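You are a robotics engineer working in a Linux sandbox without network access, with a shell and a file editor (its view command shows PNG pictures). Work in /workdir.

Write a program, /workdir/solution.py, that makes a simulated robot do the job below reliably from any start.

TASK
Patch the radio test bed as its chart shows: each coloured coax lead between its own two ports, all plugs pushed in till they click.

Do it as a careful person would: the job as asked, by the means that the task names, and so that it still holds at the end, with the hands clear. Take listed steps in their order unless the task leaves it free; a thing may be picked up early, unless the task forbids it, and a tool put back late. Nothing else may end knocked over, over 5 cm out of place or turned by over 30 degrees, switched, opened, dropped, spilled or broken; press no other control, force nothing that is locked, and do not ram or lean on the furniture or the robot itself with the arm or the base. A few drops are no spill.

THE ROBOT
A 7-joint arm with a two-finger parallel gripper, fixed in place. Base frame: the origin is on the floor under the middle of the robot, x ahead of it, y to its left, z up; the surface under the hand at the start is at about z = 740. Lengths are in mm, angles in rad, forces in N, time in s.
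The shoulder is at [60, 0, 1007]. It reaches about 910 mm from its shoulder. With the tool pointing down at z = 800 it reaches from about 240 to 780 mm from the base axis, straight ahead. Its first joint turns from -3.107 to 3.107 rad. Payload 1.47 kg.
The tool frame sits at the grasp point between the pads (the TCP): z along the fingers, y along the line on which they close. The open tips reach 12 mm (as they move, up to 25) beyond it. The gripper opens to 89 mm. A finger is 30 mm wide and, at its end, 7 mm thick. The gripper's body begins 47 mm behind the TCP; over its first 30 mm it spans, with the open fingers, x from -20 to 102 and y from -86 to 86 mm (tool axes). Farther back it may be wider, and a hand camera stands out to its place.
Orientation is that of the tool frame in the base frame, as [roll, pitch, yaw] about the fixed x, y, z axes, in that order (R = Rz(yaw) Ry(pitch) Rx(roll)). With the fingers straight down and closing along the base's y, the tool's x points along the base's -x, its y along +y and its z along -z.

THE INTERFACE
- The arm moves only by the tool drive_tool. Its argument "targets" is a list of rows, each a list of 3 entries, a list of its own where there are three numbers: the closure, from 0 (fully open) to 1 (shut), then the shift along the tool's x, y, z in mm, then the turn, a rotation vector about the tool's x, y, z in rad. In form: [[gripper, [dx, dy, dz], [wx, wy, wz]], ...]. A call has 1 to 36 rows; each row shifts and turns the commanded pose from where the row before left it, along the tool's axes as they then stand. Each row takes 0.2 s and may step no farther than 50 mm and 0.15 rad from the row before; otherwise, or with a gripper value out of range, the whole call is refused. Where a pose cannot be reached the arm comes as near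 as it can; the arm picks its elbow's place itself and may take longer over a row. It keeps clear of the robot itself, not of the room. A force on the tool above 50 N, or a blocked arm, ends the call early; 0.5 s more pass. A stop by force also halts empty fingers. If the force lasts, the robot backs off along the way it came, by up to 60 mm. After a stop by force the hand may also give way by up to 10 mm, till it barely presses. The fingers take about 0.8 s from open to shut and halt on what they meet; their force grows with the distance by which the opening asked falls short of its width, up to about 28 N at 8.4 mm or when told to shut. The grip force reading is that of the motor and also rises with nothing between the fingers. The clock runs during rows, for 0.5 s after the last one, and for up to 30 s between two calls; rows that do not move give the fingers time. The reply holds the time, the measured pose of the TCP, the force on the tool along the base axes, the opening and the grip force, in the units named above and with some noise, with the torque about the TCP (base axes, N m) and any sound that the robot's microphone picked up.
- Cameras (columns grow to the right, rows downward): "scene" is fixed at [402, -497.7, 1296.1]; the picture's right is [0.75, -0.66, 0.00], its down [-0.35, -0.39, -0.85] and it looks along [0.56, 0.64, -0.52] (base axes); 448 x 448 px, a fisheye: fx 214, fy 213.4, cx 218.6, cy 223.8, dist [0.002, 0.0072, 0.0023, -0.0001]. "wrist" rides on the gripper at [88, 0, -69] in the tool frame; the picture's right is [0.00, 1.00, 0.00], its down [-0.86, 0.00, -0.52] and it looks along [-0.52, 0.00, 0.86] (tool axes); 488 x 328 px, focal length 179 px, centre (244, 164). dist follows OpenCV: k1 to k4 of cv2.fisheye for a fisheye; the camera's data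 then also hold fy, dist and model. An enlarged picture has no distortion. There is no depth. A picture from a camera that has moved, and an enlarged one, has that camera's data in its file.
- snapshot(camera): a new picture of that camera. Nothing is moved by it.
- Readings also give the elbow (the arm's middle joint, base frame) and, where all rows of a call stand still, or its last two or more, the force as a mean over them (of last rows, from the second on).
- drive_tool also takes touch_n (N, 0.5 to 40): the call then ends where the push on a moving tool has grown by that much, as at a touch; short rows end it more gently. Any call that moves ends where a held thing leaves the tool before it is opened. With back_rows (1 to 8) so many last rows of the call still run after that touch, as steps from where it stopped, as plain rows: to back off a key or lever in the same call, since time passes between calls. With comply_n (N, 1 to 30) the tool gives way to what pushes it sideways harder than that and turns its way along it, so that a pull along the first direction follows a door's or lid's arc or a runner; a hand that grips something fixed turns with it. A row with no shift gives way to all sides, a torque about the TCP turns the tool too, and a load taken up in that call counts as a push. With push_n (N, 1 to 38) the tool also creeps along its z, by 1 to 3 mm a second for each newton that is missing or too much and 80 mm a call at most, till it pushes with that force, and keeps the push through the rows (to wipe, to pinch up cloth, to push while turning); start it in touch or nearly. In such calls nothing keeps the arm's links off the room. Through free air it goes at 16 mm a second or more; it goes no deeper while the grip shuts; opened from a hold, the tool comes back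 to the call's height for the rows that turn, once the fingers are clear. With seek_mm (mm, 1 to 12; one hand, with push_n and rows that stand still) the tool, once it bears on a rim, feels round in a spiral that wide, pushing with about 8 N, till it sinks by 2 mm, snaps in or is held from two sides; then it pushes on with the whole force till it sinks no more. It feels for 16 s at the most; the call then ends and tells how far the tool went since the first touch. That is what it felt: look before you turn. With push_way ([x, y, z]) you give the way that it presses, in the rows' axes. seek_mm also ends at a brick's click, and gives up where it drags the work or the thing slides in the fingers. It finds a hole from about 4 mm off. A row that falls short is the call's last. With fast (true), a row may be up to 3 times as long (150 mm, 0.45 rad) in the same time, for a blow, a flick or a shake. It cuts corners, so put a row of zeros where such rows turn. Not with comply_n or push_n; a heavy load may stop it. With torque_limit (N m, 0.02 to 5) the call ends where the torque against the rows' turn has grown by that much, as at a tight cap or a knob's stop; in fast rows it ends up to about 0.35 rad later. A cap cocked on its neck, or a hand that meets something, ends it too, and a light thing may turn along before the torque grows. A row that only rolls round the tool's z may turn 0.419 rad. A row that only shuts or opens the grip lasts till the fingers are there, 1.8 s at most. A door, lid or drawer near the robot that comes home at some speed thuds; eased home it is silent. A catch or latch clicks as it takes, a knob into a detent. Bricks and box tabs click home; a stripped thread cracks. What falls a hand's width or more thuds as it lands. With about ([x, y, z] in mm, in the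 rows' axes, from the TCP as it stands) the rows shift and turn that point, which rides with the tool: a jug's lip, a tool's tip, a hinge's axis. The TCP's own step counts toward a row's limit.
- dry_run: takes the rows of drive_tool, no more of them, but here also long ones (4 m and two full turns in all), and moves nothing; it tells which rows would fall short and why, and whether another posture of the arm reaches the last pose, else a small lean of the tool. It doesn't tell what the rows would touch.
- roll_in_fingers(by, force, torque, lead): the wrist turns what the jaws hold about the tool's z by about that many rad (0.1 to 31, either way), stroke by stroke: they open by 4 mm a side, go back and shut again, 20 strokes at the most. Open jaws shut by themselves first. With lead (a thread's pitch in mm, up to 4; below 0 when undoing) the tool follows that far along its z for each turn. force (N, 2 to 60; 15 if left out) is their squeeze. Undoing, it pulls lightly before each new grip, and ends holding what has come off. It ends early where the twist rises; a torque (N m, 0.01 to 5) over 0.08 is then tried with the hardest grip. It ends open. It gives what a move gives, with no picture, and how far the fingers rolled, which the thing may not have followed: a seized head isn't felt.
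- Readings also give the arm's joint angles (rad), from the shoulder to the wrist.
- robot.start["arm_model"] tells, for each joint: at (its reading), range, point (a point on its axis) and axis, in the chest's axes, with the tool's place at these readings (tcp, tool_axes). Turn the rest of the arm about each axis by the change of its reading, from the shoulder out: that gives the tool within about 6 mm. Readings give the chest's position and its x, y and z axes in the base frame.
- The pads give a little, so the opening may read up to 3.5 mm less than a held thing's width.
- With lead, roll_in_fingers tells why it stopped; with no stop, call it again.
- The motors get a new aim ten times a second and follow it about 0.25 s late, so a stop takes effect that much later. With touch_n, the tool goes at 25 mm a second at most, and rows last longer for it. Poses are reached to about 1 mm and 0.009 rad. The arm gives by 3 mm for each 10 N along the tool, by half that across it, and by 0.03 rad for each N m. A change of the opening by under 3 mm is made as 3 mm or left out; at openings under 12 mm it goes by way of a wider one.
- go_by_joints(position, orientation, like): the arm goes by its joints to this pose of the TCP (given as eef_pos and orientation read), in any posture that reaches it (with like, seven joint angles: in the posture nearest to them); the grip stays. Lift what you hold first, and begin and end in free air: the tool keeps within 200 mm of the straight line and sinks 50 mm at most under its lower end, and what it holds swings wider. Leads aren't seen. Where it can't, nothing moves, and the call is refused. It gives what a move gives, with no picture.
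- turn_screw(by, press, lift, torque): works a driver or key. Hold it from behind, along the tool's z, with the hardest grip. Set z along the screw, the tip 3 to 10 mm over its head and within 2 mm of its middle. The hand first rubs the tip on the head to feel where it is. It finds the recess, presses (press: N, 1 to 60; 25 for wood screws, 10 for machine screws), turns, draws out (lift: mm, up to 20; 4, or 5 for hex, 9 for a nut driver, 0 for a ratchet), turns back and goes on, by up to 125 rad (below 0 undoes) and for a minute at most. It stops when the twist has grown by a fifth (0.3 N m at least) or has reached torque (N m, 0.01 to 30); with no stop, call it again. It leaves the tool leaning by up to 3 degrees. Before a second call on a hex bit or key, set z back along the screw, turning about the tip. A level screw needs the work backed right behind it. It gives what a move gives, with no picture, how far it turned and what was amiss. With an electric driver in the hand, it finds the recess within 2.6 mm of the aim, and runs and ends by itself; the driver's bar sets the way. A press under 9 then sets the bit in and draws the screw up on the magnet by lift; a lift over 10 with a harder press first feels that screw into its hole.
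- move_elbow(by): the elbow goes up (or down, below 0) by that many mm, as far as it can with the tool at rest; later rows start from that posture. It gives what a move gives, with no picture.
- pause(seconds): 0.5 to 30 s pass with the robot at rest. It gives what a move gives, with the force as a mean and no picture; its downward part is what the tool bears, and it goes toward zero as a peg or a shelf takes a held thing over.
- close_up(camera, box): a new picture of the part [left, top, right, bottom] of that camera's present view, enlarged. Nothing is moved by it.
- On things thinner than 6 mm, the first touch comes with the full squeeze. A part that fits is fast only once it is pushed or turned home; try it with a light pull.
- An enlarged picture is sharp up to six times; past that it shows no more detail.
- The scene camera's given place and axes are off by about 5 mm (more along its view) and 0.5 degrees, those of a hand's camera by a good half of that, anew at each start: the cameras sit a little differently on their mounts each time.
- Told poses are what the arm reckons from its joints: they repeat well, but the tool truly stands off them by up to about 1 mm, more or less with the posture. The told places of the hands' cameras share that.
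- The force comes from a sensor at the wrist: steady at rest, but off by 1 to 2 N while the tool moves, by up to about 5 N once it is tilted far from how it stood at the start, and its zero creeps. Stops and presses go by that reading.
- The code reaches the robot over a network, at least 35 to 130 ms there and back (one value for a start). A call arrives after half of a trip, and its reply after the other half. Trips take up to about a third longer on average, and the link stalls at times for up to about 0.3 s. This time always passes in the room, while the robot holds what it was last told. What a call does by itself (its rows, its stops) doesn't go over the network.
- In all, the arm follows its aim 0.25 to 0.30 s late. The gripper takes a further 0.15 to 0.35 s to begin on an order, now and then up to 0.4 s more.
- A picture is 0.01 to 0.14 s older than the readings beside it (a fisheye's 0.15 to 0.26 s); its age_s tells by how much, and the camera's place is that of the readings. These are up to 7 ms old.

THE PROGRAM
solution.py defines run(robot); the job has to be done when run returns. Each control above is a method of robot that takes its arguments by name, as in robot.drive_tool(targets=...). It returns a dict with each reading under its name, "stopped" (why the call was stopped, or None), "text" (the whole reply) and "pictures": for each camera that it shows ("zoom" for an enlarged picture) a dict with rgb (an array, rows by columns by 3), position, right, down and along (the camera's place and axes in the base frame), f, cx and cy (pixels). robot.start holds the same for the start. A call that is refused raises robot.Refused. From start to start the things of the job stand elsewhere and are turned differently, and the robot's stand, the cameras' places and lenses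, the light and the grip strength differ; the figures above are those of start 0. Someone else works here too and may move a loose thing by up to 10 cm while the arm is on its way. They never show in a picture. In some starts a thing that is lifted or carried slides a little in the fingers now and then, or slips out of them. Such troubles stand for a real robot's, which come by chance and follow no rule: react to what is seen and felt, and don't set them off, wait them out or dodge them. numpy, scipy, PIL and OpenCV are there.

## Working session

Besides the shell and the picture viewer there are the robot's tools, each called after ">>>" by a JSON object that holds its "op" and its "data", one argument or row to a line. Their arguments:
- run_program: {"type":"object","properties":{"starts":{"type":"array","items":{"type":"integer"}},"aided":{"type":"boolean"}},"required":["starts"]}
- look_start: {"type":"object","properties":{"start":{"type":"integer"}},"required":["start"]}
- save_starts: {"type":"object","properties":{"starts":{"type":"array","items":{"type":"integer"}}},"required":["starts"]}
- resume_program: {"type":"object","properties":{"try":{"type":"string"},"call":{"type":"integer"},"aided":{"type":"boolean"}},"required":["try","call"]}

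Start 0 reads:
clock: 0.0
eef_pos: [-3.4, 365.8, 1106.1]
orientation: [-3.141, 0.0, 3.141]
contact_force: [0.0, 0.0, 0.0]
moment: [0.0, 0.0, 0.0]
finger_gap: 88.8
grasp_force: 0.0
joint angles: [1.738, -0.353, 0.003, 1.995, 0.0, 1.499, -1.4]
elbow: [69.0, -51.2, 1300.2]
chest position: [-0.1, 0.0, 1007.1]
chest axes: [[1.0, 0.0, 0.0], [0.0, 1.0, 0.0], [0.0, 0.0, 1.0]]
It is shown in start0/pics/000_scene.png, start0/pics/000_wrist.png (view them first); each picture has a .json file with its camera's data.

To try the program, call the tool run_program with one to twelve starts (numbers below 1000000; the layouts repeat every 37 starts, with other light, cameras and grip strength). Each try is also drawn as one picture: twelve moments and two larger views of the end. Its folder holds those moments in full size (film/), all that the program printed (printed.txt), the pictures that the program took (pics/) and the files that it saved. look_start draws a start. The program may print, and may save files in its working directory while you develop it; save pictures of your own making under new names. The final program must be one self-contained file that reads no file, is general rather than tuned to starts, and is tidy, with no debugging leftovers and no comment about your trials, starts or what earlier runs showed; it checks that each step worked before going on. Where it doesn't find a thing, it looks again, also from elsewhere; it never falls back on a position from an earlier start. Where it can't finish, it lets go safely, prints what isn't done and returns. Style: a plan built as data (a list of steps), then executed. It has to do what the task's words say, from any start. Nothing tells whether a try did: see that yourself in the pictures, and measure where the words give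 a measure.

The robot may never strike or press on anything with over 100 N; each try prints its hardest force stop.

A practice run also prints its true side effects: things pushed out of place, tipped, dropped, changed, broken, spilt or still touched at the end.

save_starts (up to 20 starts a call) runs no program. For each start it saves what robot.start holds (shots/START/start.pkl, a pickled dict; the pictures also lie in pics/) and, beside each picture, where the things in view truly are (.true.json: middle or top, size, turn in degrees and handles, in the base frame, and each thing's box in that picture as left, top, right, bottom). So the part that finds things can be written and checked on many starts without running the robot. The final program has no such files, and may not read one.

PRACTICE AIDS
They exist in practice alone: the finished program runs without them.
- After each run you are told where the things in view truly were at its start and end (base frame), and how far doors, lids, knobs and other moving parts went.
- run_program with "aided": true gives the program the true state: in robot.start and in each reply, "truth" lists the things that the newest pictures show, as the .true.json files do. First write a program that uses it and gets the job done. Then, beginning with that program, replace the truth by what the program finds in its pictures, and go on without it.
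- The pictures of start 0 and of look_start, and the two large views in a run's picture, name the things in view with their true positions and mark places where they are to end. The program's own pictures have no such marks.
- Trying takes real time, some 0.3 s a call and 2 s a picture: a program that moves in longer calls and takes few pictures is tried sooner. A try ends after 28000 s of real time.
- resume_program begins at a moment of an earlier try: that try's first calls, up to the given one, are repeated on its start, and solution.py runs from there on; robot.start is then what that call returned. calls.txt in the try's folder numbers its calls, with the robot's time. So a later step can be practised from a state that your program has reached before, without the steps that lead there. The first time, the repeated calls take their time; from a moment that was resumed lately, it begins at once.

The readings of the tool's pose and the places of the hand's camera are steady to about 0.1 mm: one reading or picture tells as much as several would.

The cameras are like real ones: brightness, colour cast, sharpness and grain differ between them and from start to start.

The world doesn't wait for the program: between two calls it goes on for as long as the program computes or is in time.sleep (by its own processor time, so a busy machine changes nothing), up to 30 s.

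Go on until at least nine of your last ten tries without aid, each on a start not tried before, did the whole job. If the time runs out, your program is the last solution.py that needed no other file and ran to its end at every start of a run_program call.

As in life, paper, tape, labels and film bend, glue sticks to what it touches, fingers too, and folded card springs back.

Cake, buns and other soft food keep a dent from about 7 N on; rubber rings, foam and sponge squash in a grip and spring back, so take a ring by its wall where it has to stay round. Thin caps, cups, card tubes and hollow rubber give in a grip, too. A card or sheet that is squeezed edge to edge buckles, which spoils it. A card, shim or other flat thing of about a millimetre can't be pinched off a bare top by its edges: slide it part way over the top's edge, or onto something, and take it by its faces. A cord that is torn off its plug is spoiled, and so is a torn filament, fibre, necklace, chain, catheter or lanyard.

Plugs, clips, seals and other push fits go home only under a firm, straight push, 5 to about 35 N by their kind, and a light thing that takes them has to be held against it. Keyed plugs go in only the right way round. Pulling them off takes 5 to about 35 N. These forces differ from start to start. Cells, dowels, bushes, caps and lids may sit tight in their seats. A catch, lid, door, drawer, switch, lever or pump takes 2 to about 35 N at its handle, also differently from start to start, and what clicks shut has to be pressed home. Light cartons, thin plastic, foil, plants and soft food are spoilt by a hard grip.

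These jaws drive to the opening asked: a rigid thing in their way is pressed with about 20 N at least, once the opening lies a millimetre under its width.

```bash
cd /workdir; ls -laR . | head -50; cat start0/pics/*.json; nproc; free -g
```

```text
.:
total 16
drwxr-xr-x  4 agent agent 4096 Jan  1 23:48 .
drwxr-xr-x 22 root  root  4096 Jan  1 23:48 ..
drwxr-xr-x  2 agent agent 4096 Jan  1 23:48 pics
drwxr-xr-x  3 agent agent 4096 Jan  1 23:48 start0

./pics:
total 8
drwxr-xr-x 2 agent agent 4096 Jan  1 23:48 .
drwxr-xr-x 4 agent agent 4096 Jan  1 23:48 ..

./start0:
total 12
drwxr-xr-x 3 agent agent 4096 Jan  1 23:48 .
drwxr-xr-x 4 agent agent 4096 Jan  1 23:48 ..
drwxr-xr-x 2 agent agent 4096 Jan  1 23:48 pics

./start0/pics:
total 560
drwxr-xr-x 2 agent agent   4096 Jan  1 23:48 .
drwxr-xr-x 3 agent agent   4096 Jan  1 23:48 ..
-rw-r--r-- 1 agent agent    272 Jan  1  1970 000_scene.json
-rw-r--r-- 1 agent agent 306692 Jan  1  1970 000_scene.png
-rw-r--r-- 1 agent agent    193 Jan  1  1970 000_wrist.json
-rw-r--r-- 1 agent agent 247006 Jan  1  1970 000_wrist.png
{"position": [402.0, -497.7, 1296.1], "right": [0.7517, -0.6595, 0.0], "down": [-0.3457, -0.3941, -0.8516], "along": [0.5616, 0.6402, -0.5242], "f": 214.0, "cx": 218.6, "cy": 223.8, "fy": 213.4, "dist": [0.002, 0.0072, 0.0023, -0.0001], "model": "fisheye", "age_s": 0.254}{"position": [-91.2, 366.2, 1176.4], "right": [0.0015, 1.0, 0.0011], "down": [0.8557, -0.0019, 0.5174], "along": [0.5174, 0.0002, -0.8557], "f": 179.4, "cx": 244.0, "cy": 164.0, "age_s": 0.025}2
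               total        used        free      shared  buff/cache   available
Mem:               3           0           3           0           0           3
Swap:              0           0           0
```

View /workdir/start0/pics/000_scene.png

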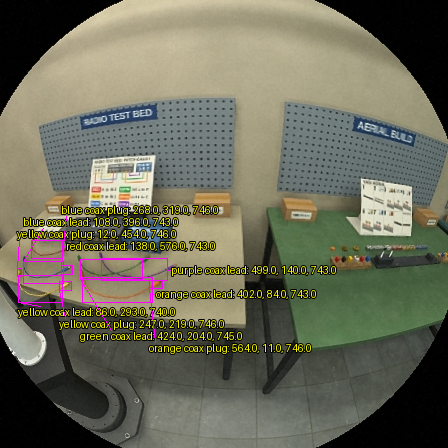

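View /workdir/start0/pics/000_wrist.png

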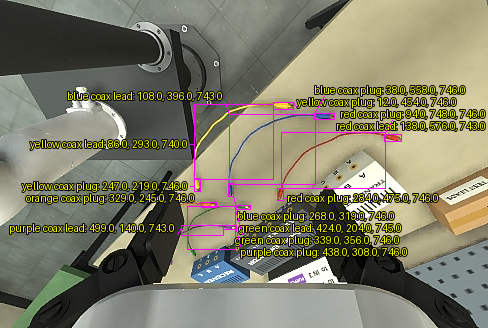

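>>> {"op": "save_starts", "data": {
  "starts": [0,1,2,3,4,5,6,7,8,9,10,11]
}}

```text
shots/0: start.pkl, pics/000_scene.true.json, pics/000_wrist.true.json
shots/1: start.pkl, pics/000_scene.true.json, pics/000_wrist.true.json
shots/2: start.pkl, pics/000_scene.true.json, pics/000_wrist.true.json
shots/3: start.pkl, pics/000_scene.true.json, pics/000_wrist.true.json
shots/4: start.pkl, pics/000_scene.true.json, pics/000_wrist.true.json
shots/5: start.pkl, pics/000_scene.true.json, pics/000_wrist.true.json
shots/6: start.pkl, pics/000_scene.true.json, pics/000_wrist.true.json
shots/7: start.pkl, pics/000_scene.true.json, pics/000_wrist.true.json
shots/8: start.pkl, pics/000_scene.true.json, pics/000_wrist.true.json
shots/9: start.pkl, pics/000_scene.true.json, pics/000_wrist.true.json
shots/10: start.pkl, pics/000_scene.true.json, pics/000_wrist.true.json
shots/11: start.pkl, pics/000_scene.true.json, pics/000_wrist.true.json
```

>>> {"op": "look_start", "data": {
  "start": 1
}}

```text
clock: 0.0
eef_pos: [340.2, 116.4, 1054.4]
orientation: [3.138, 0.002, 3.138]
contact_force: [0.0, 0.0, 0.0]
moment: [0.0, 0.0, 0.0]
finger_gap: 88.8
grasp_force: 0.1
joint angles: [1.049, -0.702, -0.466, 2.321, -0.295, 1.468, -2.426]
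elbow: [4.1, -144.9, 1260.8]
chest position: [0.1, 0.0, 1007.1]
chest axes: [[1.0, 0.0, 0.0], [0.0, 1.0, 0.0], [0.0, 0.0, 1.0]]
pictures: runs/002_start1/pics/000_scene.png, runs/002_start1/pics/000_wrist.png
```

```bash
cd /workdir; ls shots/0 shots/0/pics; python3 -c "
import json,pickle
for c in ['scene','wrist']:
    d=json.load(open(f'shots/0/pics/000_{c}.true.json'))
    print(c, type(d))
    for x in (d if isinstance(d,list) else d.items()): print(x)
s=pickle.load(open('shots/0/start.pkl','rb'))
for k,v in s.items():
    if k!='pictures': print(k,v)
print({k:list(v.keys()) for k,v in s['pictures'].items()})
"; python3 -c "import cv2,scipy,numpy,sys;print(cv2.__version__,scipy.__version__,numpy.__version__,sys.version)"; pip list 2>/dev/null; fc-list | head
```

```text
shots/0:
pics
start.pkl

shots/0/pics:
000_scene.json
000_scene.png
000_scene.true.json
000_wrist.json
000_wrist.png
000_wrist.true.json
scene <class 'dict'>
('time_s', 0.0)
('things', [{'name': 'red coax lead', 'centre': [138.0, 576.0, 743.0], 'corners': [[251.0, 479.0, 746.0], [261.0, 478.0, 746.0], [89.0, 726.0, 746.0], [85.0, 705.0, 745.0]], 'top_z': 746.0, 'box': [31, 240, 62, 258]}, {'name': 'red coax plug', 'centre': [94.0, 748.0, 746.0], 'size': [13.0, 13.0, 48.0], 'yaw': -14.0, 'tilt': 90, 'foot_top_z': [740.0, 753.0]}, {'name': 'red coax plug', 'centre': [284.0, 475.0, 746.0], 'size': [13.0, 13.0, 48.0], 'yaw': -96.0, 'tilt': 90, 'foot_top_z': [740.0, 753.0]}, {'name': 'yellow coax lead', 'centre': [86.0, 293.0, 740.0], 'corners': [[10.0, 416.0, 746.0], [208.0, 217.0, 746.0], [224.0, 218.0, 746.0], [11.0, 431.0, 746.0]], 'top_z': 746.0, 'box': [18, 275, 62, 302]}, {'name': 'yellow coax plug', 'centre': [12.0, 454.0, 746.0], 'size': [13.0, 13.0, 48.0], 'yaw': -4.0, 'tilt': 90, 'foot_top_z':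 [740.0, 753.0], 'box': [17, 268, 21, 276]}, {'name': 'yellow coax plug', 'centre': [247.0, 219.0, 746.0], 'size': [13.0, 13.0, 48.0], 'yaw': -86.0, 'tilt': 90, 'foot_top_z': [740.0, 753.0], 'box': [59, 281, 71, 290]}, {'name': 'blue coax lead', 'centre': [108.0, 396.0, 743.0], 'corners': [[35.0, 515.0, 745.0], [234.0, 317.0, 746.0], [245.0, 318.0, 746.0], [36.0, 536.0, 746.0]], 'top_z': 746.0, 'box': [23, 261, 63, 283]}, {'name': 'blue coax plug', 'centre': [38.0, 558.0, 746.0], 'size': [13.0, 13.0, 48.0], 'yaw': -5.0, 'tilt': 90, 'foot_top_z': [740.0, 753.0]}, {'name': 'blue coax plug', 'centre': [268.0, 319.0, 746.0], 'size': [13.0, 13.0, 48.0], 'yaw': -87.0, 'tilt': 90, 'foot_top_z': [740.0, 753.0], 'box': [61, 265, 72, 274]}, {'name': 'green coax lead', 'centre': [424.0, 204.0, 745.0], 'corners': [[340.0, 302.0, 744.0], [543.0, 146.0, 745.0], [569.0, 150.0, 746.0], [338.0, 333.0, 746.0]], 'top_z': 747.0, 'box': [80, 259, 142, 279]}, {'name': 'green coax plug', 'centre': [339.0, 356.0, 746.0], 'size': [13.0, 13.0, 48.0], 'yaw': -2.0, 'tilt': 90, 'foot_top_z': [740.0, 753.0]}, {'name': 'orange coax lead', 'centre': [402.0, 84.0, 743.0], 'corners': [[327.0, 207.0, 746.0], [525.0, 9.0, 746.0], [541.0, 9.0, 746.0], [327.0, 223.0, 746.0]], 'top_z': 746.0, 'box': [82, 277, 152, 302]}, {'name': 'orange coax plug', 'centre': [329.0, 245.0, 746.0], 'size': [13.0, 13.0, 48.0], 'yaw': -4.0, 'tilt': 90, 'foot_top_z': [740.0, 753.0]}, {'name': 'orange coax plug', 'centre': [564.0, 11.0, 746.0], 'size': [13.0, 13.0, 48.0], 'yaw': -86.0, 'tilt': 90, 'foot_top_z': [740.0, 753.0], 'box': [149, 280, 162, 288]}, {'name': 'purple coax lead', 'centre': [499.0, 140.0, 743.0], 'corners': [[614.0, 52.0, 746.0], [630.0, 51.0, 746.0], [435.0, 285.0, 746.0], [435.0, 280.0, 746.0]], 'top_z': 746.0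, 'box': [101, 258, 167, 280]}, {'name': 'purple coax plug', 'centre': [438.0, 308.0, 746.0], 'size': [13.0, 13.0, 48.0], 'yaw': -7.0, 'tilt': 90, 'foot_top_z': [740.0, 753.0]}])
wrist <class 'dict'>
('time_s', 0.0)
('things', [{'name': 'red coax lead', 'centre': [138.0, 576.0, 743.0], 'corners': [[251.0, 479.0, 746.0], [261.0, 478.0, 746.0], [89.0, 726.0, 746.0], [85.0, 705.0, 745.0]], 'top_z': 746.0, 'box': [281, 132, 385, 188]}, {'name': 'red coax plug', 'centre': [94.0, 748.0, 746.0], 'size': [13.0, 13.0, 48.0], 'yaw': -14.0, 'tilt': 90, 'foot_top_z': [740.0, 753.0], 'box': [384, 134, 401, 141]}, {'name': 'red coax plug', 'centre': [284.0, 475.0, 746.0], 'size': [13.0, 13.0, 48.0], 'yaw': -96.0, 'tilt': 90, 'foot_top_z': [740.0, 753.0], 'box': [277, 188, 283, 200]}, {'name': 'yellow coax lead', 'centre': [86.0, 293.0, 740.0], 'corners': [[10.0, 416.0, 746.0], [208.0, 217.0, 746.0], [224.0, 218.0, 746.0], [11.0, 431.0, 746.0]], 'top_z': 746.0, 'box': [194, 104, 273, 179]}, {'name': 'yellow coax plug', 'centre': [12.0, 454.0, 746.0], 'size': [13.0, 13.0, 48.0], 'yaw': -4.0, 'tilt': 90, 'foot_top_z': [740.0, 753.0], 'box': [273, 102, 293, 109]}, {'name': 'yellow coax plug', 'centre': [247.0, 219.0, 746.0], 'size': [13.0, 13.0, 48.0], 'yaw': -86.0, 'tilt': 90, 'foot_top_z': [740.0, 753.0], 'box': [194, 178, 200, 191]}, {'name': 'blue coax lead', 'centre': [108.0, 396.0, 743.0], 'corners': [[35.0, 515.0, 745.0], [234.0, 317.0, 746.0], [245.0, 318.0, 746.0], [36.0, 536.0, 746.0]], 'top_z': 746.0, 'box': [229, 114, 315, 184]}, {'name': 'blue coax plug', 'centre': [38.0, 558.0, 746.0], 'size': [13.0, 13.0, 48.0], 'yaw': -5.0, 'tilt': 90, 'foot_top_z': [740.0, 753.0], 'box': [314, 113, 334, 119]}, {'name': 'blue coax plug', 'centre': [268.0, 319.0, 746.0], 'size': [13.0, 13.0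, 48.0], 'yaw': -87.0, 'tilt': 90, 'foot_top_z': [740.0, 753.0], 'box': [228, 183, 233, 196]}, {'name': 'green coax lead', 'centre': [424.0, 204.0, 745.0], 'corners': [[340.0, 302.0, 744.0], [543.0, 146.0, 745.0], [569.0, 150.0, 746.0], [338.0, 333.0, 746.0]], 'top_z': 747.0, 'box': [187, 206, 235, 249]}, {'name': 'green coax plug', 'centre': [339.0, 356.0, 746.0], 'size': [13.0, 13.0, 48.0], 'yaw': -2.0, 'tilt': 90, 'foot_top_z': [740.0, 753.0], 'box': [235, 205, 250, 209]}, {'name': 'orange coax lead', 'centre': [402.0, 84.0, 743.0], 'corners': [[327.0, 207.0, 746.0], [525.0, 9.0, 746.0], [541.0, 9.0, 746.0], [327.0, 223.0, 746.0]], 'top_z': 746.0}, {'name': 'orange coax plug', 'centre': [329.0, 245.0, 746.0], 'size': [13.0, 13.0, 48.0], 'yaw': -4.0, 'tilt': 90, 'foot_top_z': [740.0, 753.0], 'box': [201, 202, 216, 207]}, {'name': 'orange coax plug', 'centre': [564.0, 11.0, 746.0], 'size': [13.0, 13.0, 48.0], 'yaw': -86.0, 'tilt': 90, 'foot_top_z': [740.0, 753.0]}, {'name': 'purple coax lead', 'centre': [499.0, 140.0, 743.0], 'corners': [[614.0, 52.0, 746.0], [630.0, 51.0, 746.0], [435.0, 285.0, 746.0], [435.0, 280.0, 746.0]], 'top_z': 746.0, 'box': [181, 225, 223, 235]}, {'name': 'purple coax plug', 'centre': [438.0, 308.0, 746.0], 'size': [13.0, 13.0, 48.0], 'yaw': -7.0, 'tilt': 90, 'foot_top_z': [740.0, 753.0], 'box': [223, 225, 236, 229]}])
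stopped None
text clock: 0.0
eef_pos: [-3.4, 365.8, 1106.1]
orientation: [-3.141, 0.0, 3.141]
contact_force: [0.0, 0.0, 0.0]
moment: [0.0, 0.0, 0.0]
finger_gap: 88.8
grasp_force: 0.0
joint angles: [1.738, -0.353, 0.003, 1.995, 0.0, 1.499, -1.4]
elbow: [69.0, -51.2, 1300.2]
chest position: [-0.1, 0.0, 1007.1]
chest axes: [[1.0, 0.0, 0.0], [0.0, 1.0, 0.0], [0.0, 0.0, 1.0]]
clock 0.0
eef_pos [-3.4, 365.8, 1106.1]
orientation [-3.141, 0.0, 3.141]
contact_force [0.0, 0.0, 0.0]
moment [0.0, 0.0, 0.0]
finger_gap 88.8
grasp_force 0.0
joint angles [1.738, -0.353, 0.003, 1.995, 0.0, 1.499, -1.4]
elbow [69.0, -51.2, 1300.2]
chest position [-0.1, 0.0, 1007.1]
chest axes [[1.0, 0.0, 0.0], [0.0, 1.0, 0.0], [0.0, 0.0, 1.0]]
arm_model {'at': [1.7387, -0.35308, 0.00349, 1.99561, 0.0007, 1.49871, -1.3994], 'range': [[-3.05433, 3.05433], [-2.02458, 2.05949], [-3.05433, 3.05433], [-0.05236, 3.15905], [-3.05433, 3.05433], [-1.65806, 3.10669], [-3.05433, 3.05433]], 'point': [[60.0, 0.0, 0.0], [60.0, 0.0, 0.0], [76.9, -99.9, 274.9], [68.5, -51.4, 293.1], [9.4, 290.7, 345.9], [9.4, 290.7, 345.9], [-3.5, 365.7, 248.9]], 'axis': [[0.0, 0.0, 1.0], [-0.9859, -0.1671, 0.0], [0.0578, -0.341, 0.9383], [-0.9854, -0.1702, -0.0012], [-0.1697, 0.9829, -0.0715], [-0.9854, -0.1702, -0.0005], [0.0004, 0.0005, -1.0]], 'slides': [False, False, False, False, False, False, False], 'tcp': [-3.5, 365.7, 99.1], 'tool_axes': [[-1.0, 0.0004, -0.0004], [0.0004, 1.0, 0.0005], [0.0004, 0.0005, -1.0]]}
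{'scene': ['position', 'right', 'down', 'along', 'f', 'cx', 'cy', 'fy', 'dist', 'model', 'age_s', 'rgb'], 'wrist': ['position', 'right', 'down', 'along', 'f', 'cx', 'cy', 'age_s', 'rgb']}
4.12.0 1.16.1 2.3.5 3.13.15 (main, Aug  5 2026, 12:25:43) [GCC 15.3.0]bash: fc-list: command not found
```

View /workdir/runs/002_start1/pics/000_scene.png

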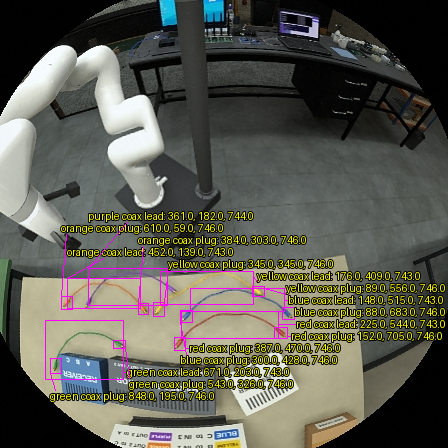

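View /workdir/runs/002_start1/pics/000_wrist.png

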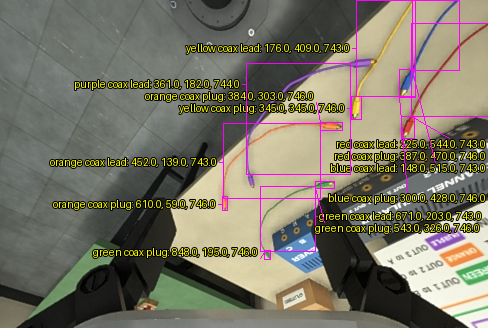

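```bash
cd /workdir; mkdir -p v; cat > mont.py <<'E'
import sys,cv2,numpy as np
def mont(files,out,cols=3,scale=1.0):
    ims=[cv2.imread(f) if isinstance(f,str) else f for f in files]
    ims=[cv2.resize(i,None,fx=scale,fy=scale,interpolation=cv2.INTER_CUBIC if scale>1 else cv2.INTER_AREA) for i in ims]
    h=max(i.shape[0] for i in ims);w=max(i.shape[1] for i in ims)
    rows=(len(ims)+cols-1)//cols
    M=np.zeros((rows*h,cols*w,3),np.uint8)
    for k,i in enumerate(ims):
        M[k//cols*h:k//cols*h+i.shape[0],k%cols*w:k%cols*w+i.shape[1]]=i
    cv2.imwrite(out,M)
if __name__=='__main__':
    mont(sys.argv[4:],sys.argv[1],int(sys.argv[2]),float(sys.argv[3]))
E
python3 mont.py v/a.png 4 1 shots/{0,1,2,3,4,5,6,7,8,9,10,11}/pics/000_scene.png
python3 mont.py v/b.png 3 1 shots/{0,1,2,3,4,5,6,7,8,9,10,11}/pics/000_wrist.png
```

```text
(no output)
```

View /workdir/v/a.png

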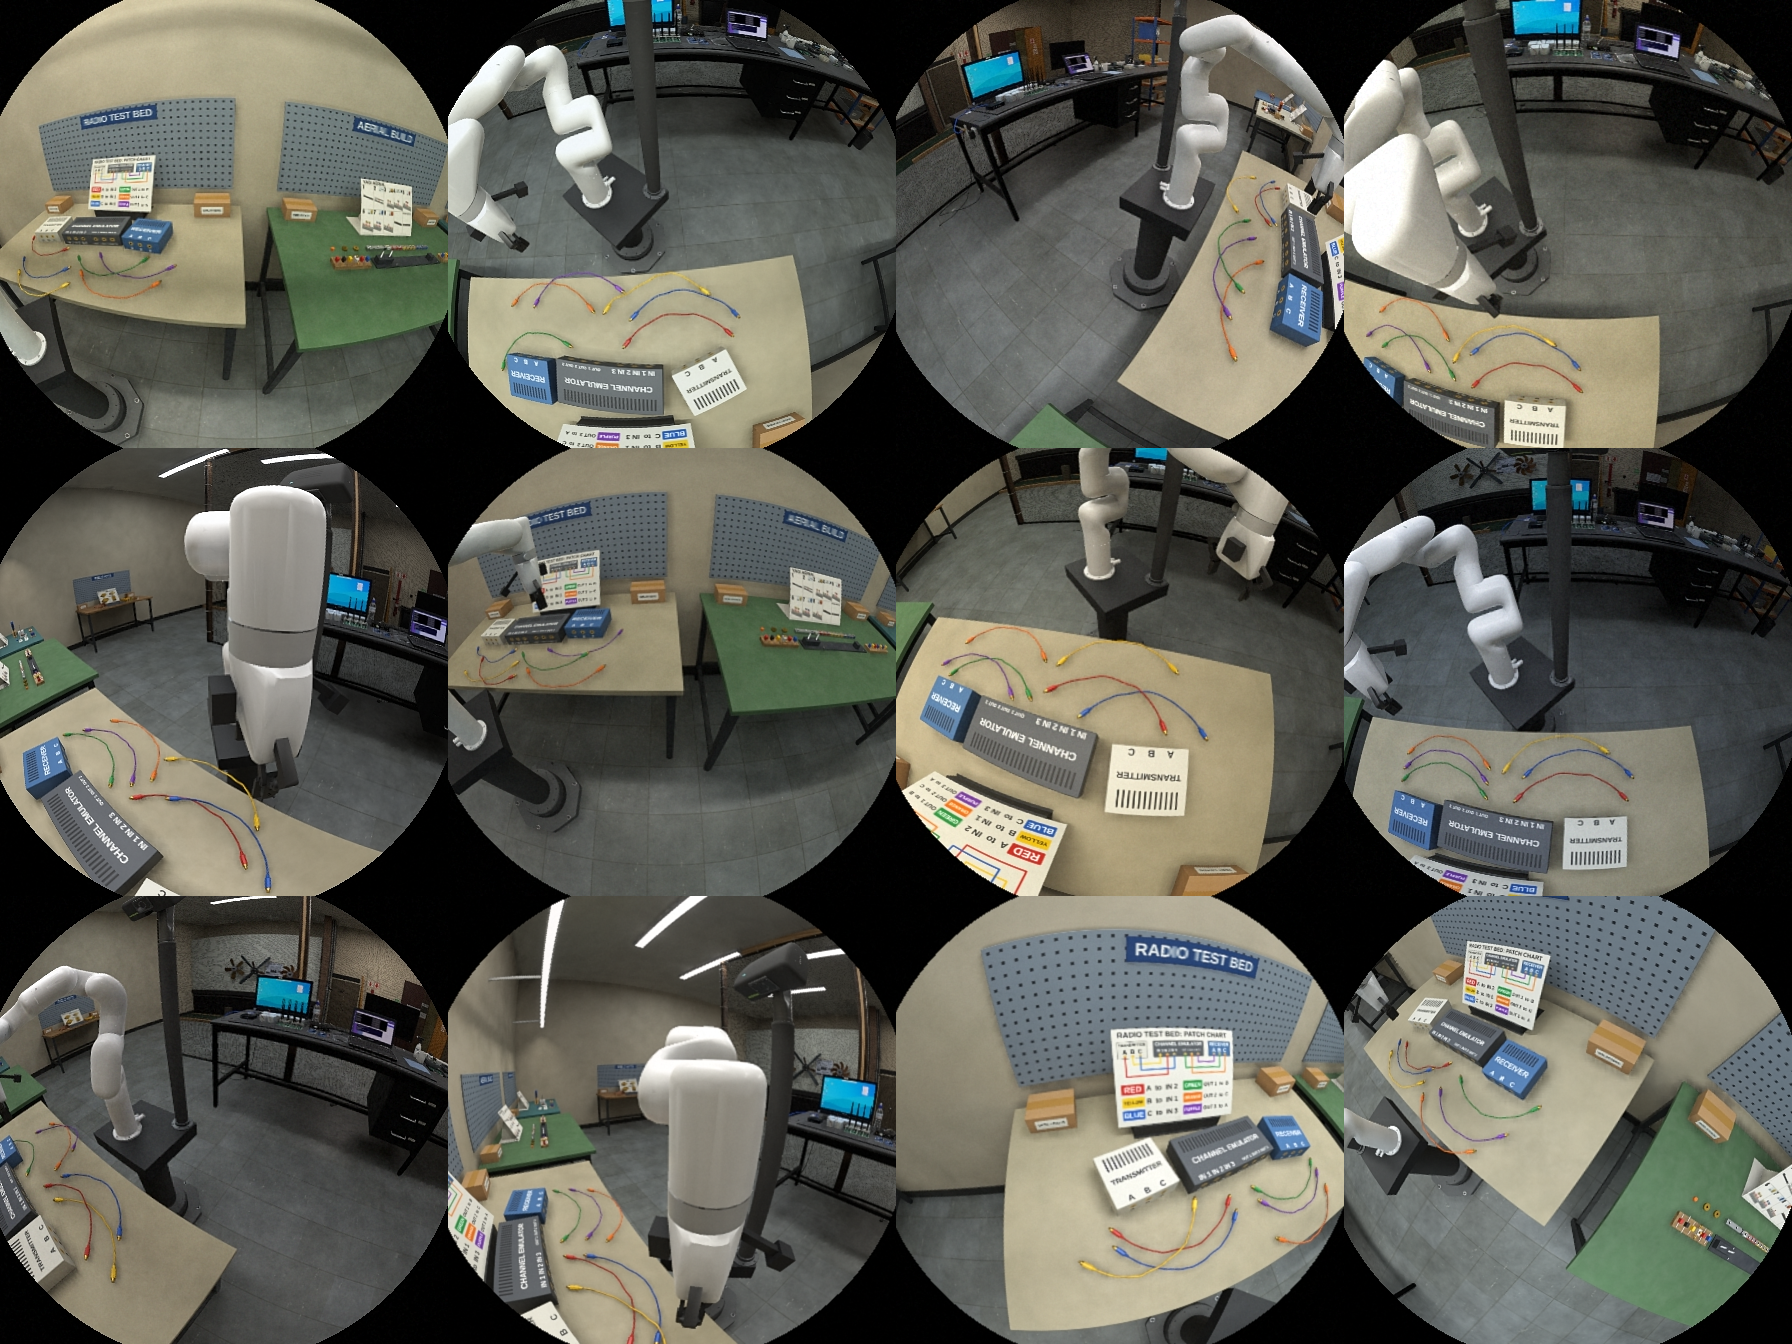

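View /workdir/v/b.png

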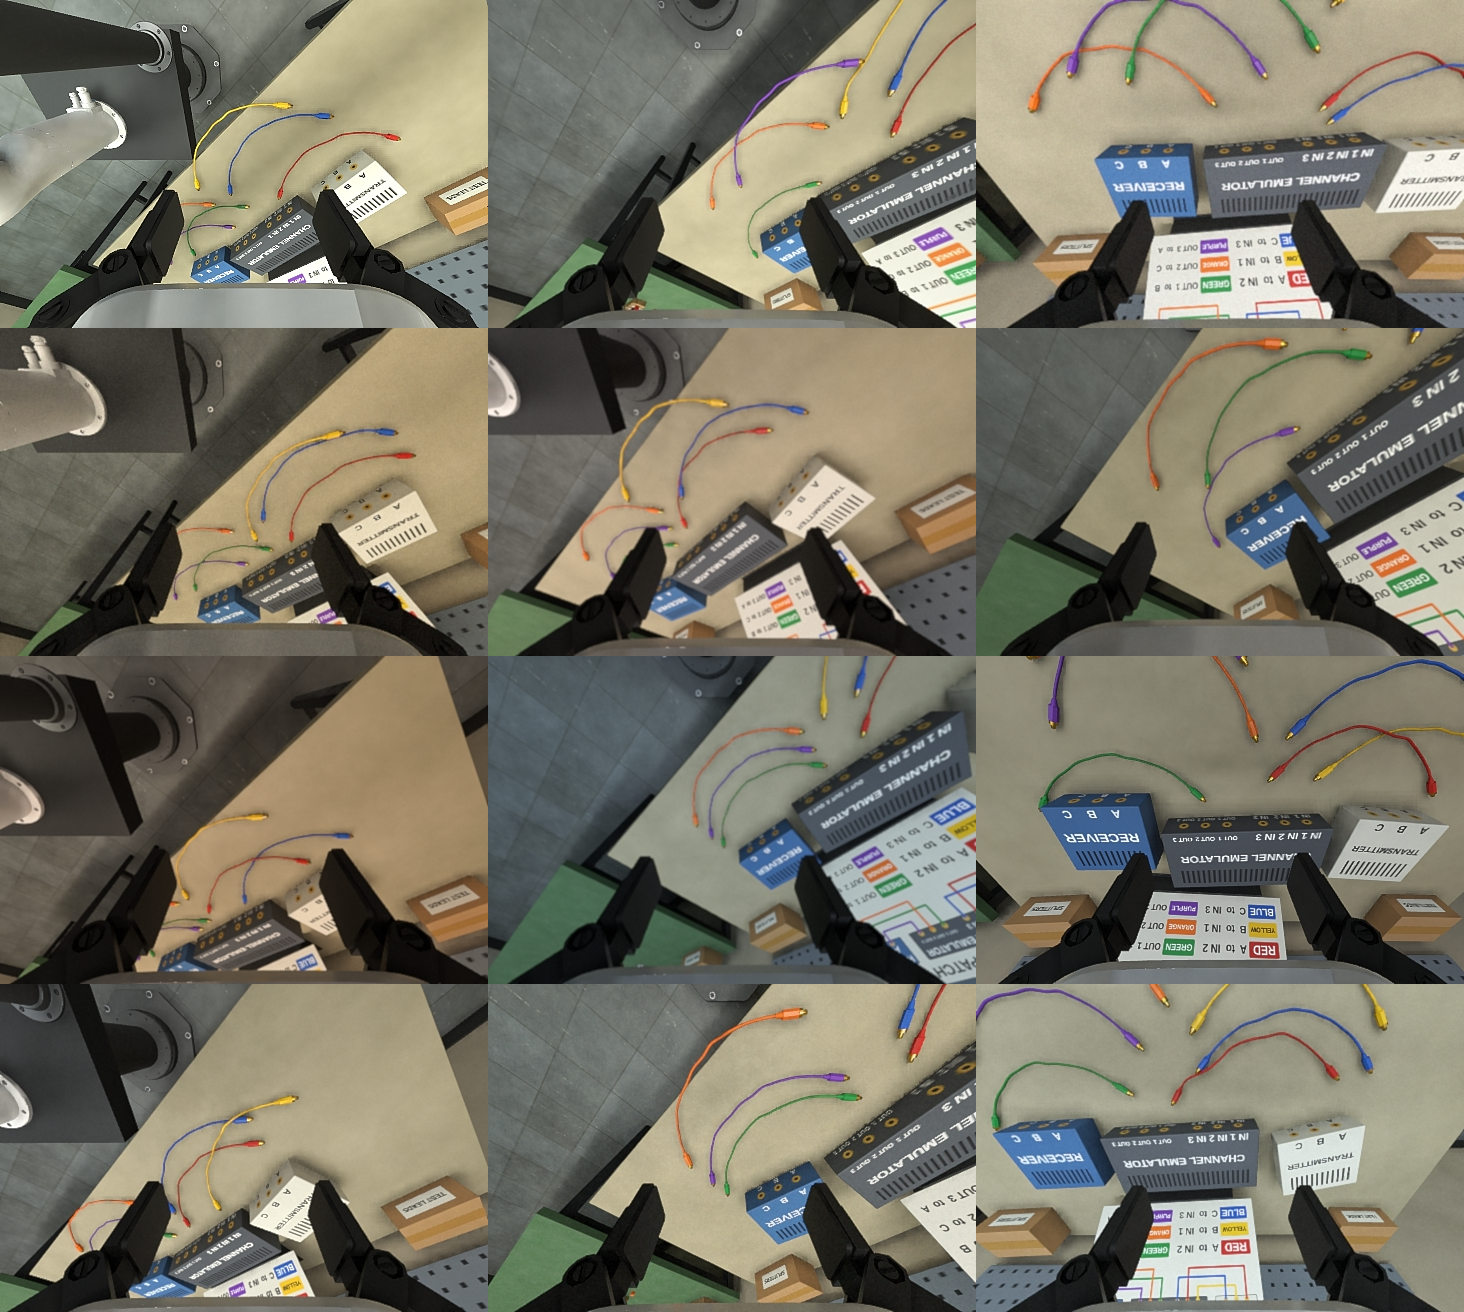

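```bash
cd /workdir; python3 -c "
import json,pickle,collections
names=collections.Counter()
for s in range(12):
    st=pickle.load(open(f'shots/{s}/start.pkl','rb'))
    w=st['pictures']['wrist']; sc=st['pictures']['scene']
    import numpy as np
    from scipy.spatial.transform import Rotation as Ro
    R=Ro.from_euler('xyz',st['orientation']).as_matrix()
    print(s,st['eef_pos'],st['orientation'],st['chest position'],'wristcam',(R.T@(np.array(w['position'])-st['eef_pos'])).round(1),(R.T@w['along']).round(3),w['f'],w['rgb'].shape,'scene',sc['position'],sc['f'],sc.get('model'))
    for c in ['scene','wrist']:
        d=json.load(open(f'shots/{s}/pics/000_{c}.true.json'))
        for t in d['things']:
            names[t['name']]+=1
            if 'coax' not in t['name']: print('   ',t)
print(names)
"
```

```text
0 [-3.4, 365.8, 1106.1] [-3.141, 0.0, 3.141] [-0.1, 0.0, 1007.1] wristcam [ 87.8   0.3 -70.3] [-0.517  0.001  0.856] 179.4 (328, 488, 3) scene [ 402.  -497.7 1296.1] 214.0 fisheye
1 [340.2, 116.4, 1054.4] [3.138, 0.002, 3.138] [0.1, 0.0, 1007.1] wristcam [ 86.4   0.  -71.1] [-0.518  0.001  0.855] 179.4 (328, 488, 3) scene [ 218.8  499.1 1454.7] 214.0 fisheye
2 [454.2, -88.6, 1034.9] [3.141, 0.002, -3.14] [-0.1, -0.1, 1007.1] wristcam [ 86.4   0.4 -70.8] [-0.517 -0.     0.856] 179.4 (328, 488, 3) scene [ 218.7 -648.1 1295.3] 214.0 fisheye
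    {'name': 'channel emulator', 'centre': [600.0, 55.0, 774.0], 'size': [340.0, 160.0, 68.0], 'yaw': -85.0, 'tilt': 0, 'foot_top_z': [740.0, 808.0], 'box': [379, 206, 432, 299]}
    {'name': 'channel emulator', 'centre': [600.0, 55.0, 774.0], 'size': [340.0, 160.0, 68.0], 'yaw': -85.0, 'tilt': 0, 'foot_top_z': [740.0, 808.0], 'box': [227, 132, 411, 218]}
3 [115.9, 337.0, 1058.2] [-3.141, 0.0, -3.142] [0.1, -0.0, 1007.1] wristcam [ 86.4  -0.2 -70.9] [-0.517  0.001  0.856] 179.4 (328, 488, 3) scene [  48.9  498.9 1454.7] 214.0 fisheye
4 [153.0, 481.7, 1078.9] [3.141, 0.0, 3.141] [-0.1, -0.0, 1007.0] wristcam [ 86.4   0.4 -70.6] [-0.517 -0.001  0.856] 179.4 (328, 488, 3) scene [ 219.6  647.  1296.2] 214.0 fisheye
5 [516.5, 60.6, 1029.8] [-3.139, 0.002, -3.142] [0.1, 0.1, 1007.0] wristcam [ 86.2   0.2 -71.1] [-0.517  0.003  0.856] 179.4 (328, 488, 3) scene [ 401.8 -648.3 1295.4] 214.0 fisheye
    {'name': 'receiver', 'centre': [729.0, 192.0, 774.0], 'size': [180.0, 160.0, 68.0], 'yaw': -49.0, 'tilt': 0, 'foot_top_z': [740.0, 808.0], 'box': [116, 159, 165, 192]}
    {'name': 'receiver', 'centre': [729.0, 192.0, 774.0], 'size': [180.0, 160.0, 68.0], 'yaw': -49.0, 'tilt': 0, 'foot_top_z': [740.0, 808.0], 'box': [249, 151, 354, 242]}
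6 [-8.1, 484.4, 1017.4] [3.14, 0.0, -3.14] [-0.1, 0.3, 1007.0] wristcam [ 86.3   0.3 -70.9] [-0.517 -0.001  0.856] 179.4 (328, 488, 3) scene [ 399.2  648.7 1294.7] 214.0 fisheye
7 [377.5, 103.7, 1115.8] [-3.14, 0.0, -3.142] [0.1, -0.1, 1006.9] wristcam [ 86.4   0.1 -71.1] [-0.517  0.001  0.856] 179.4 (328, 488, 3) scene [ 218.6  498.6 1455. ] 214.0 fisheye
8 [437.2, -150.7, 1023.1] [-3.138, -0.002, -3.138] [-0.0, -0.1, 1007.0] wristcam [ 86.    0.3 -70.8] [-0.516 -0.     0.856] 179.4 (328, 488, 3) scene [ 397.7  648.5 1295.7] 214.0 fisheye
9 [50.3, 477.7, 1023.4] [3.141, 0.0, -3.141] [-0.1, 0.2, 1007.1] wristcam [ 86.    0.4 -71.1] [-0.517 -0.     0.856] 179.4 (328, 488, 3) scene [  50.7  646.6 1297. ] 214.0 fisheye
10 [462.1, 22.9, 1020.1] [3.14, 0.0, -3.142] [-0.1, -0.0, 1007.0] wristcam [ 86.3   0.3 -71.1] [-0.517  0.     0.856] 179.4 (328, 488, 3) scene [  52.   501.3 1295.3] 214.0 fisheye
11 [452.5, 93.4, 1076.6] [-3.141, 0.0, -3.14] [0.1, -0.1, 1007.0] wristcam [ 86.6   0.2 -71. ] [-0.518  0.001  0.855] 179.4 (328, 488, 3) scene [ 400.7 -649.5 1454.5] 214.0 fisheye
Counter({'orange coax plug': 48, 'red coax plug': 44, 'yellow coax plug': 44, 'blue coax plug': 44, 'green coax plug': 44, 'red coax lead': 24, 'yellow coax lead': 24, 'blue coax lead': 24, 'green coax lead': 24, 'orange coax lead': 24, 'purple coax lead': 24, 'purple coax plug': 12, 'channel emulator': 2, 'receiver': 2})
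```

>>> {"op": "save_starts", "data": {
  "starts": [12,13,14,15,16,17,18,19,20,21,22,23]
}}

```text
shots/12: start.pkl, pics/000_scene.true.json, pics/000_wrist.true.json
shots/13: start.pkl, pics/000_scene.true.json, pics/000_wrist.true.json
shots/14: start.pkl, pics/000_scene.true.json, pics/000_wrist.true.json
shots/15: start.pkl, pics/000_scene.true.json, pics/000_wrist.true.json
shots/16: start.pkl, pics/000_scene.true.json, pics/000_wrist.true.json
shots/17: start.pkl, pics/000_scene.true.json, pics/000_wrist.true.json
shots/18: start.pkl, pics/000_scene.true.json, pics/000_wrist.true.json
shots/19: start.pkl, pics/000_scene.true.json, pics/000_wrist.true.json
shots/20: start.pkl, pics/000_scene.true.json, pics/000_wrist.true.json
shots/21: start.pkl, pics/000_scene.true.json, pics/000_wrist.true.json
shots/22: start.pkl, pics/000_scene.true.json, pics/000_wrist.true.json
shots/23: start.pkl, pics/000_scene.true.json, pics/000_wrist.true.json
```

```bash
cd /workdir; cat > solution.py <<'E'
import numpy as np
from scipy.spatial.transform import Rotation as Ro
def run(robot):
    s=robot.start
    for t in s.get('truth',[]): print(t)
    print(s.keys())
    r=robot.close_up(camera='wrist',box=[150,60,450,300])
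    print(r['text'])
    print({k:{a:(b.shape if a=='rgb' else b) for a,b in v.items()} for k,v in r['pictures'].items()})
    r=robot.close_up(camera='wrist',box=[250,100,330,160])
    print({k:{a:(b.shape if a=='rgb' else b) for a,b in v.items()} for k,v in r['pictures'].items()})
    r=robot.close_up(camera='wrist',box=[0,0,488,328])
    print({k:{a:(b.shape if a=='rgb' else b) for a,b in v.items()} for k,v in r['pictures'].items()})
    r=robot.close_up(camera='scene',box=[80,150,180,250])
    print({k:{a:(b.shape if a=='rgb' else b) for a,b in v.items()} for k,v in r['pictures'].items()})
    r=robot.drive_tool(targets=[[0,[0,0,-10],[0,0,0]]])
    print(r['text']); print(r.keys()); print(r['pictures'].keys())
    for t in r.get('truth',[]): print(t)
    r=robot.dry_run(targets=[[0,[-1000,0,-10],[0,0,0]]])
    print(r)
E
```

```text
(no output)
```

>>> {"op": "run_program", "data": {
  "starts": [0],
  "aided": true
}}

```text
start 0: the program ran to its end; ended at 1 s after 6 calls; force stops 0; side effects: none; picture: runs/004_start0/film.png
truly, at the start (base frame, mm): red coax lead middle [138.0, 576.0, 743.0]; red coax plug middle [94.0, 748.0, 746.0], turned -14.0 degrees; red coax plug middle [284.0, 475.0, 746.0], turned -96.0 degrees; yellow coax lead middle [86.0, 293.0, 740.0]; yellow coax plug middle [12.0, 454.0, 746.0], turned -4.0 degrees; yellow coax plug middle [247.0, 219.0, 746.0], turned -86.0 degrees; blue coax lead middle [108.0, 396.0, 743.0]; blue coax plug middle [38.0, 558.0, 746.0], turned -5.0 degrees; blue coax plug middle [268.0, 319.0, 746.0], turned -87.0 degrees; green coax lead middle [424.0, 204.0, 745.0]; green coax plug middle [339.0, 356.0, 746.0], turned -2.0 degrees; orange coax lead middle [402.0, 84.0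, 743.0]; orange coax plug middle [329.0, 245.0, 746.0], turned -4.0 degrees; orange coax plug middle [564.0, 11.0, 746.0], turned -86.0 degrees; purple coax lead middle [499.0, 140.0, 743.0]; purple coax plug middle [438.0, 308.0, 746.0], turned -7.0 degrees
truly, at the end (base frame, mm): red coax lead middle [138.0, 576.0, 743.0]; red coax plug middle [94.0, 748.0, 746.0], turned -14.0 degrees; red coax plug middle [284.0, 475.0, 746.0], turned -96.0 degrees; yellow coax lead middle [86.0, 293.0, 740.0]; yellow coax plug middle [12.0, 454.0, 746.0], turned -4.0 degrees; yellow coax plug middle [247.0, 219.0, 746.0], turned -86.0 degrees; blue coax lead middle [108.0, 396.0, 743.0]; blue coax plug middle [38.0, 558.0, 746.0], turned -5.0 degrees; blue coax plug middle [268.0, 319.0, 746.0], turned -87.0 degrees; green coax lead middle [424.0, 204.0, 745.0]; green coax plug middle [339.0, 356.0, 746.0], turned -2.0 degrees; green coax plug middle [592.0, 155.0, 746.0], turned -78.0 degrees; orange coax lead middle [402.0, 84.0, 743.0]; orange coax plug middle [329.0, 245.0, 746.0], turned -4.0 degrees; orange coax plug middle [564.0, 11.0, 746.0], turned -86.0 degrees; purple coax lead middle [499.0, 140.0, 743.0]
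743.0], 'corners': [[251.0, 479.0, 746.0], [261.0, 478.0, 746.0], [89.0, 726.0, 746.0], [85.0, 705.0, 745.0]], 'top_z': 746.0}, {'name': 'red coax plug', 'centre': [94.0, 748.0, 746.0], 'size': [13.0, 13.0, 48.0], 'yaw': -14.0, 'tilt': 90, 'foot_top_z': [740.0, 753.0]}, {'name': 'red coax plug', 'centre': [284.0, 475.0, 746.0], 'size': [13.0, 13.0, 48.0], 'yaw': -96.0, 'tilt': 90, 'foot_top_z': [740.0, 753.0]}, {'name': 'yellow coax lead', 'centre': [86.0, 293.0, 740.0], 'corners': [[10.0, 416.0, 746.0], [208.0, 217.0, 746.0], [224.0, 218.0, 746.0], [11.0, 431.0, 746.0]], 'top_z': 746.0}, {'name': 'yellow coax plug', 'centre': [12.0, 454.0, 746.0], 'size': [13.0, 13.0, 48.0], 'yaw': -4.0, 'tilt': 90, 'foot_top_z': [740.0, 753.0]}, {'name': 'yellow coax plug', 'centre': [247.0, 219.0, 746.0], 'size': [13.0, 13.0, 48.0], 'yaw': -86.0, 'tilt': 90, 'foot_top_z': [740.0, 753.0]}, {'name': 'blue coax lead', 'centre': [108.0, 396.0, 743.0], 'corners': [[35.0, 515.0, 745.0], [234.0, 317.0, 746.0], [245.0, 318.0, 746.0], [36.0, 536.0, 746.0]], 'top_z': 746.0}, {'name': 'blue coax plug', 'centre': [38.0, 558.0, 746.0], 'size': [13.0, 13.0, 48.0], 'yaw': -5.0, 'tilt': 90, 'foot_top_z': [740.0, 753.0]}, {'name': 'blue coax plug', 'centre': [268.0, 319.0, 746.0], 'size': [13.0, 13.0, 48.0], 'yaw': -87.0, 'tilt': 90, 'foot_top_z': [740.0, 753.0]}, {'name': 'green coax lead', 'centre': [424.0, 204.0, 745.0], 'corners': [[340.0, 302.0, 744.0], [543.0, 146.0, 745.0], [569.0, 150.0, 746.0], [338.0, 333.0, 746.0]], 'top_z': 747.0}, {'name': 'green coax plug', 'centre': [339.0, 356.0, 746.0], 'size': [13.0, 13.0, 48.0], 'yaw': -2.0, 'tilt': 90, 'foot_top_z': [740.0, 753.0]}, {'name': 'green coax plug', 'centre': [592.0, 155.0, 746.0], 'size': [13.0, 13.0, 48.0], 'yaw': -78.0, 'tilt': 90, 'foot_top_z':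 [740.0, 753.0]}, {'name': 'orange coax lead', 'centre': [402.0, 84.0, 743.0], 'corners': [[327.0, 207.0, 746.0], [525.0, 9.0, 746.0], [541.0, 9.0, 746.0], [327.0, 223.0, 746.0]], 'top_z': 746.0}, {'name': 'orange coax plug', 'centre': [329.0, 245.0, 746.0], 'size': [13.0, 13.0, 48.0], 'yaw': -4.0, 'tilt': 90, 'foot_top_z': [740.0, 753.0]}, {'name': 'orange coax plug', 'centre': [564.0, 11.0, 746.0], 'size': [13.0, 13.0, 48.0], 'yaw': -86.0, 'tilt': 90, 'foot_top_z': [740.0, 753.0]}, {'name': 'purple coax lead', 'centre': [499.0, 140.0, 743.0], 'corners': [[614.0, 52.0, 746.0], [630.0, 51.0, 746.0], [435.0, 285.0, 746.0], [435.0, 280.0, 746.0]], 'top_z': 746.0}], 'pictures': {}}
```

```bash
cd /workdir; ls -R runs/004_start0; grep -v "^{'name'" runs/004_start0/printed.txt | cut -c1-900; cat runs/004_start0/calls.txt
```

```text
runs/004_start0:
calls.txt
film
film.png
pics
printed.txt
solution.py

runs/004_start0/film:
00_0s.png
01_0s.png
02_0s.png
03_0s.png
04_0s.png
05_0s.png
06_1s.png
07_1s.png
08_1s.png
09_1s.png
10_1s.png
11_1s.png

runs/004_start0/pics:
000_scene.json
000_scene.png
000_wrist.json
000_wrist.png
001_zoom.json
001_zoom.png
002_zoom.json
002_zoom.png
003_zoom.json
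003_zoom.png
004_zoom.json
004_zoom.png
dict_keys(['stopped', 'text', 'clock', 'eef_pos', 'orientation', 'contact_force', 'moment', 'finger_gap', 'grasp_force', 'joint angles', 'elbow', 'chest position', 'chest axes', 'truth', 'pictures', 'arm_model'])
1.37 times; it has an f, cx and cy of its own
{'zoom': {'position': array([ -91.1,  366.3, 1176.4]), 'right': array([0.0014, 1.    , 0.0013]), 'down': array([ 0.8556, -0.0019,  0.5177]), 'along': array([ 5.177e-01,  4.000e-04, -8.556e-01]), 'f': 245.1, 'cx': 167.5, 'cy': 142.1, 'age_s': 0.032, 'rgb': (328, 488, 3)}}
{'zoom': {'position': array([ -91.1,  366.3, 1176.4]), 'right': array([0.0014, 1.    , 0.0013]), 'down': array([ 0.8556, -0.0019,  0.5177]), 'along': array([ 5.177e-01,  4.000e-04, -8.556e-01]), 'f': 980.5, 'cx': -7.5, 'cy': 349.9, 'age_s': 0.022, 'rgb': (328, 488, 3)}}
{'zoom': {'position': array([ -91.1,  366.3, 1176.4]), 'right': array([0.0014, 1.    , 0.0012]), 'down': array([ 0.8556, -0.0019,  0.5177]), 'along': array([ 5.177e-01,  3.000e-04, -8.556e-01]), 'f': 179.4, 'cx': 244.0, 'cy': 164.0, 'age_s': 0.025, 'rgb': (328, 488, 3)}}
{'zoom': {'position': array([ 402. , -497.7, 1296.1]), 'right': array([ 0.7517, -0.6595,  0.    ]), 'down': array([-0.3457, -0.3941, -0.8516]), 'along': array([ 0.5616,  0.6402, -0.5242]), 'f': 735.6, 'cx': 582.5, 'cy': 326.4, 'age_s': 0.258, 'rgb': (448, 448, 3)}}
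clock: 1.1
eef_pos: [-3.3, 365.4, 1115.6]
orientation: [-3.141, 0.0, 3.141]
contact_force: [0.1, 0.1, 0.0]
moment: [-0.01, 0.02, -0.01]
finger_gap: 88.8
grasp_force: 0.0
joint angles: [1.737, -0.349, 0.005, 1.963, 0.002, 1.527, -1.4]
elbow: [68.0, -49.9, 1299.9]
joints allow a turn about the tool's z of: [4.712, -1.745]
chest position: [-0.1, 0.0, 1007.1]
chest axes: [[1.0, 0.0, 0.0], [0.0, 1.0, 0.0], [0.0, 0.0, 1.0]]
dict_keys(['stopped', 'text', 'clock', 'eef_pos', 'orientation', 'contact_force', 'moment', 'finger_gap', 'grasp_force', 'joint angles', 'elbow', "joints allow a turn about the tool's z of", 'chest position', 'chest axes', 'truth', 'pictures'])
dict_keys([])
{'stopped': None, 'text': 'would fall short: row 1 (row 1: the arm is stretched; short by 441.0 mm and 0.0 rad; no clear posture reaches the last pose from here)', 'would fall short': 'row 1 (row 1: the arm is stretched; short by 441.0 mm and 0.0 rad; no clear posture reaches the last pose from here)', 'truth': [{'name': 'red coax lead', 'centre': [138.0, 576.0, 743.0], 'corners': [[251.0, 479.0, 746.0], [261.0, 478.0, 746.0], [89.0, 726.0, 746.0], [85.0, 705.0, 745.0]], 'top_z': 746.0}, {'name': 'red coax plug', 'centre': [94.0, 748.0, 746.0], 'size': [13.0, 13.0, 48.0], 'yaw': -14.0, 'tilt': 90, 'foot_top_z': [740.0, 753.0]}, {'name': 'red coax plug', 'centre': [284.0, 475.0, 746.0], 'size': [13.0, 13.0, 48.0], 'yaw': -96.0, 'tilt': 90, 'foot_top_z': [740.0, 753.0]}, {'name': 'yellow coax lead', 'centre': [86.0, 293.0, 740.0], 'corners': [[10.0, 416.0, 746.0], [208.0, 217.0, 746.0], [2
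1 0.0 s close_up
2 0.1 s close_up
3 0.2 s close_up
4 0.3 s close_up
5 1.1 s drive_tool
6 1.1 s dry_run
```

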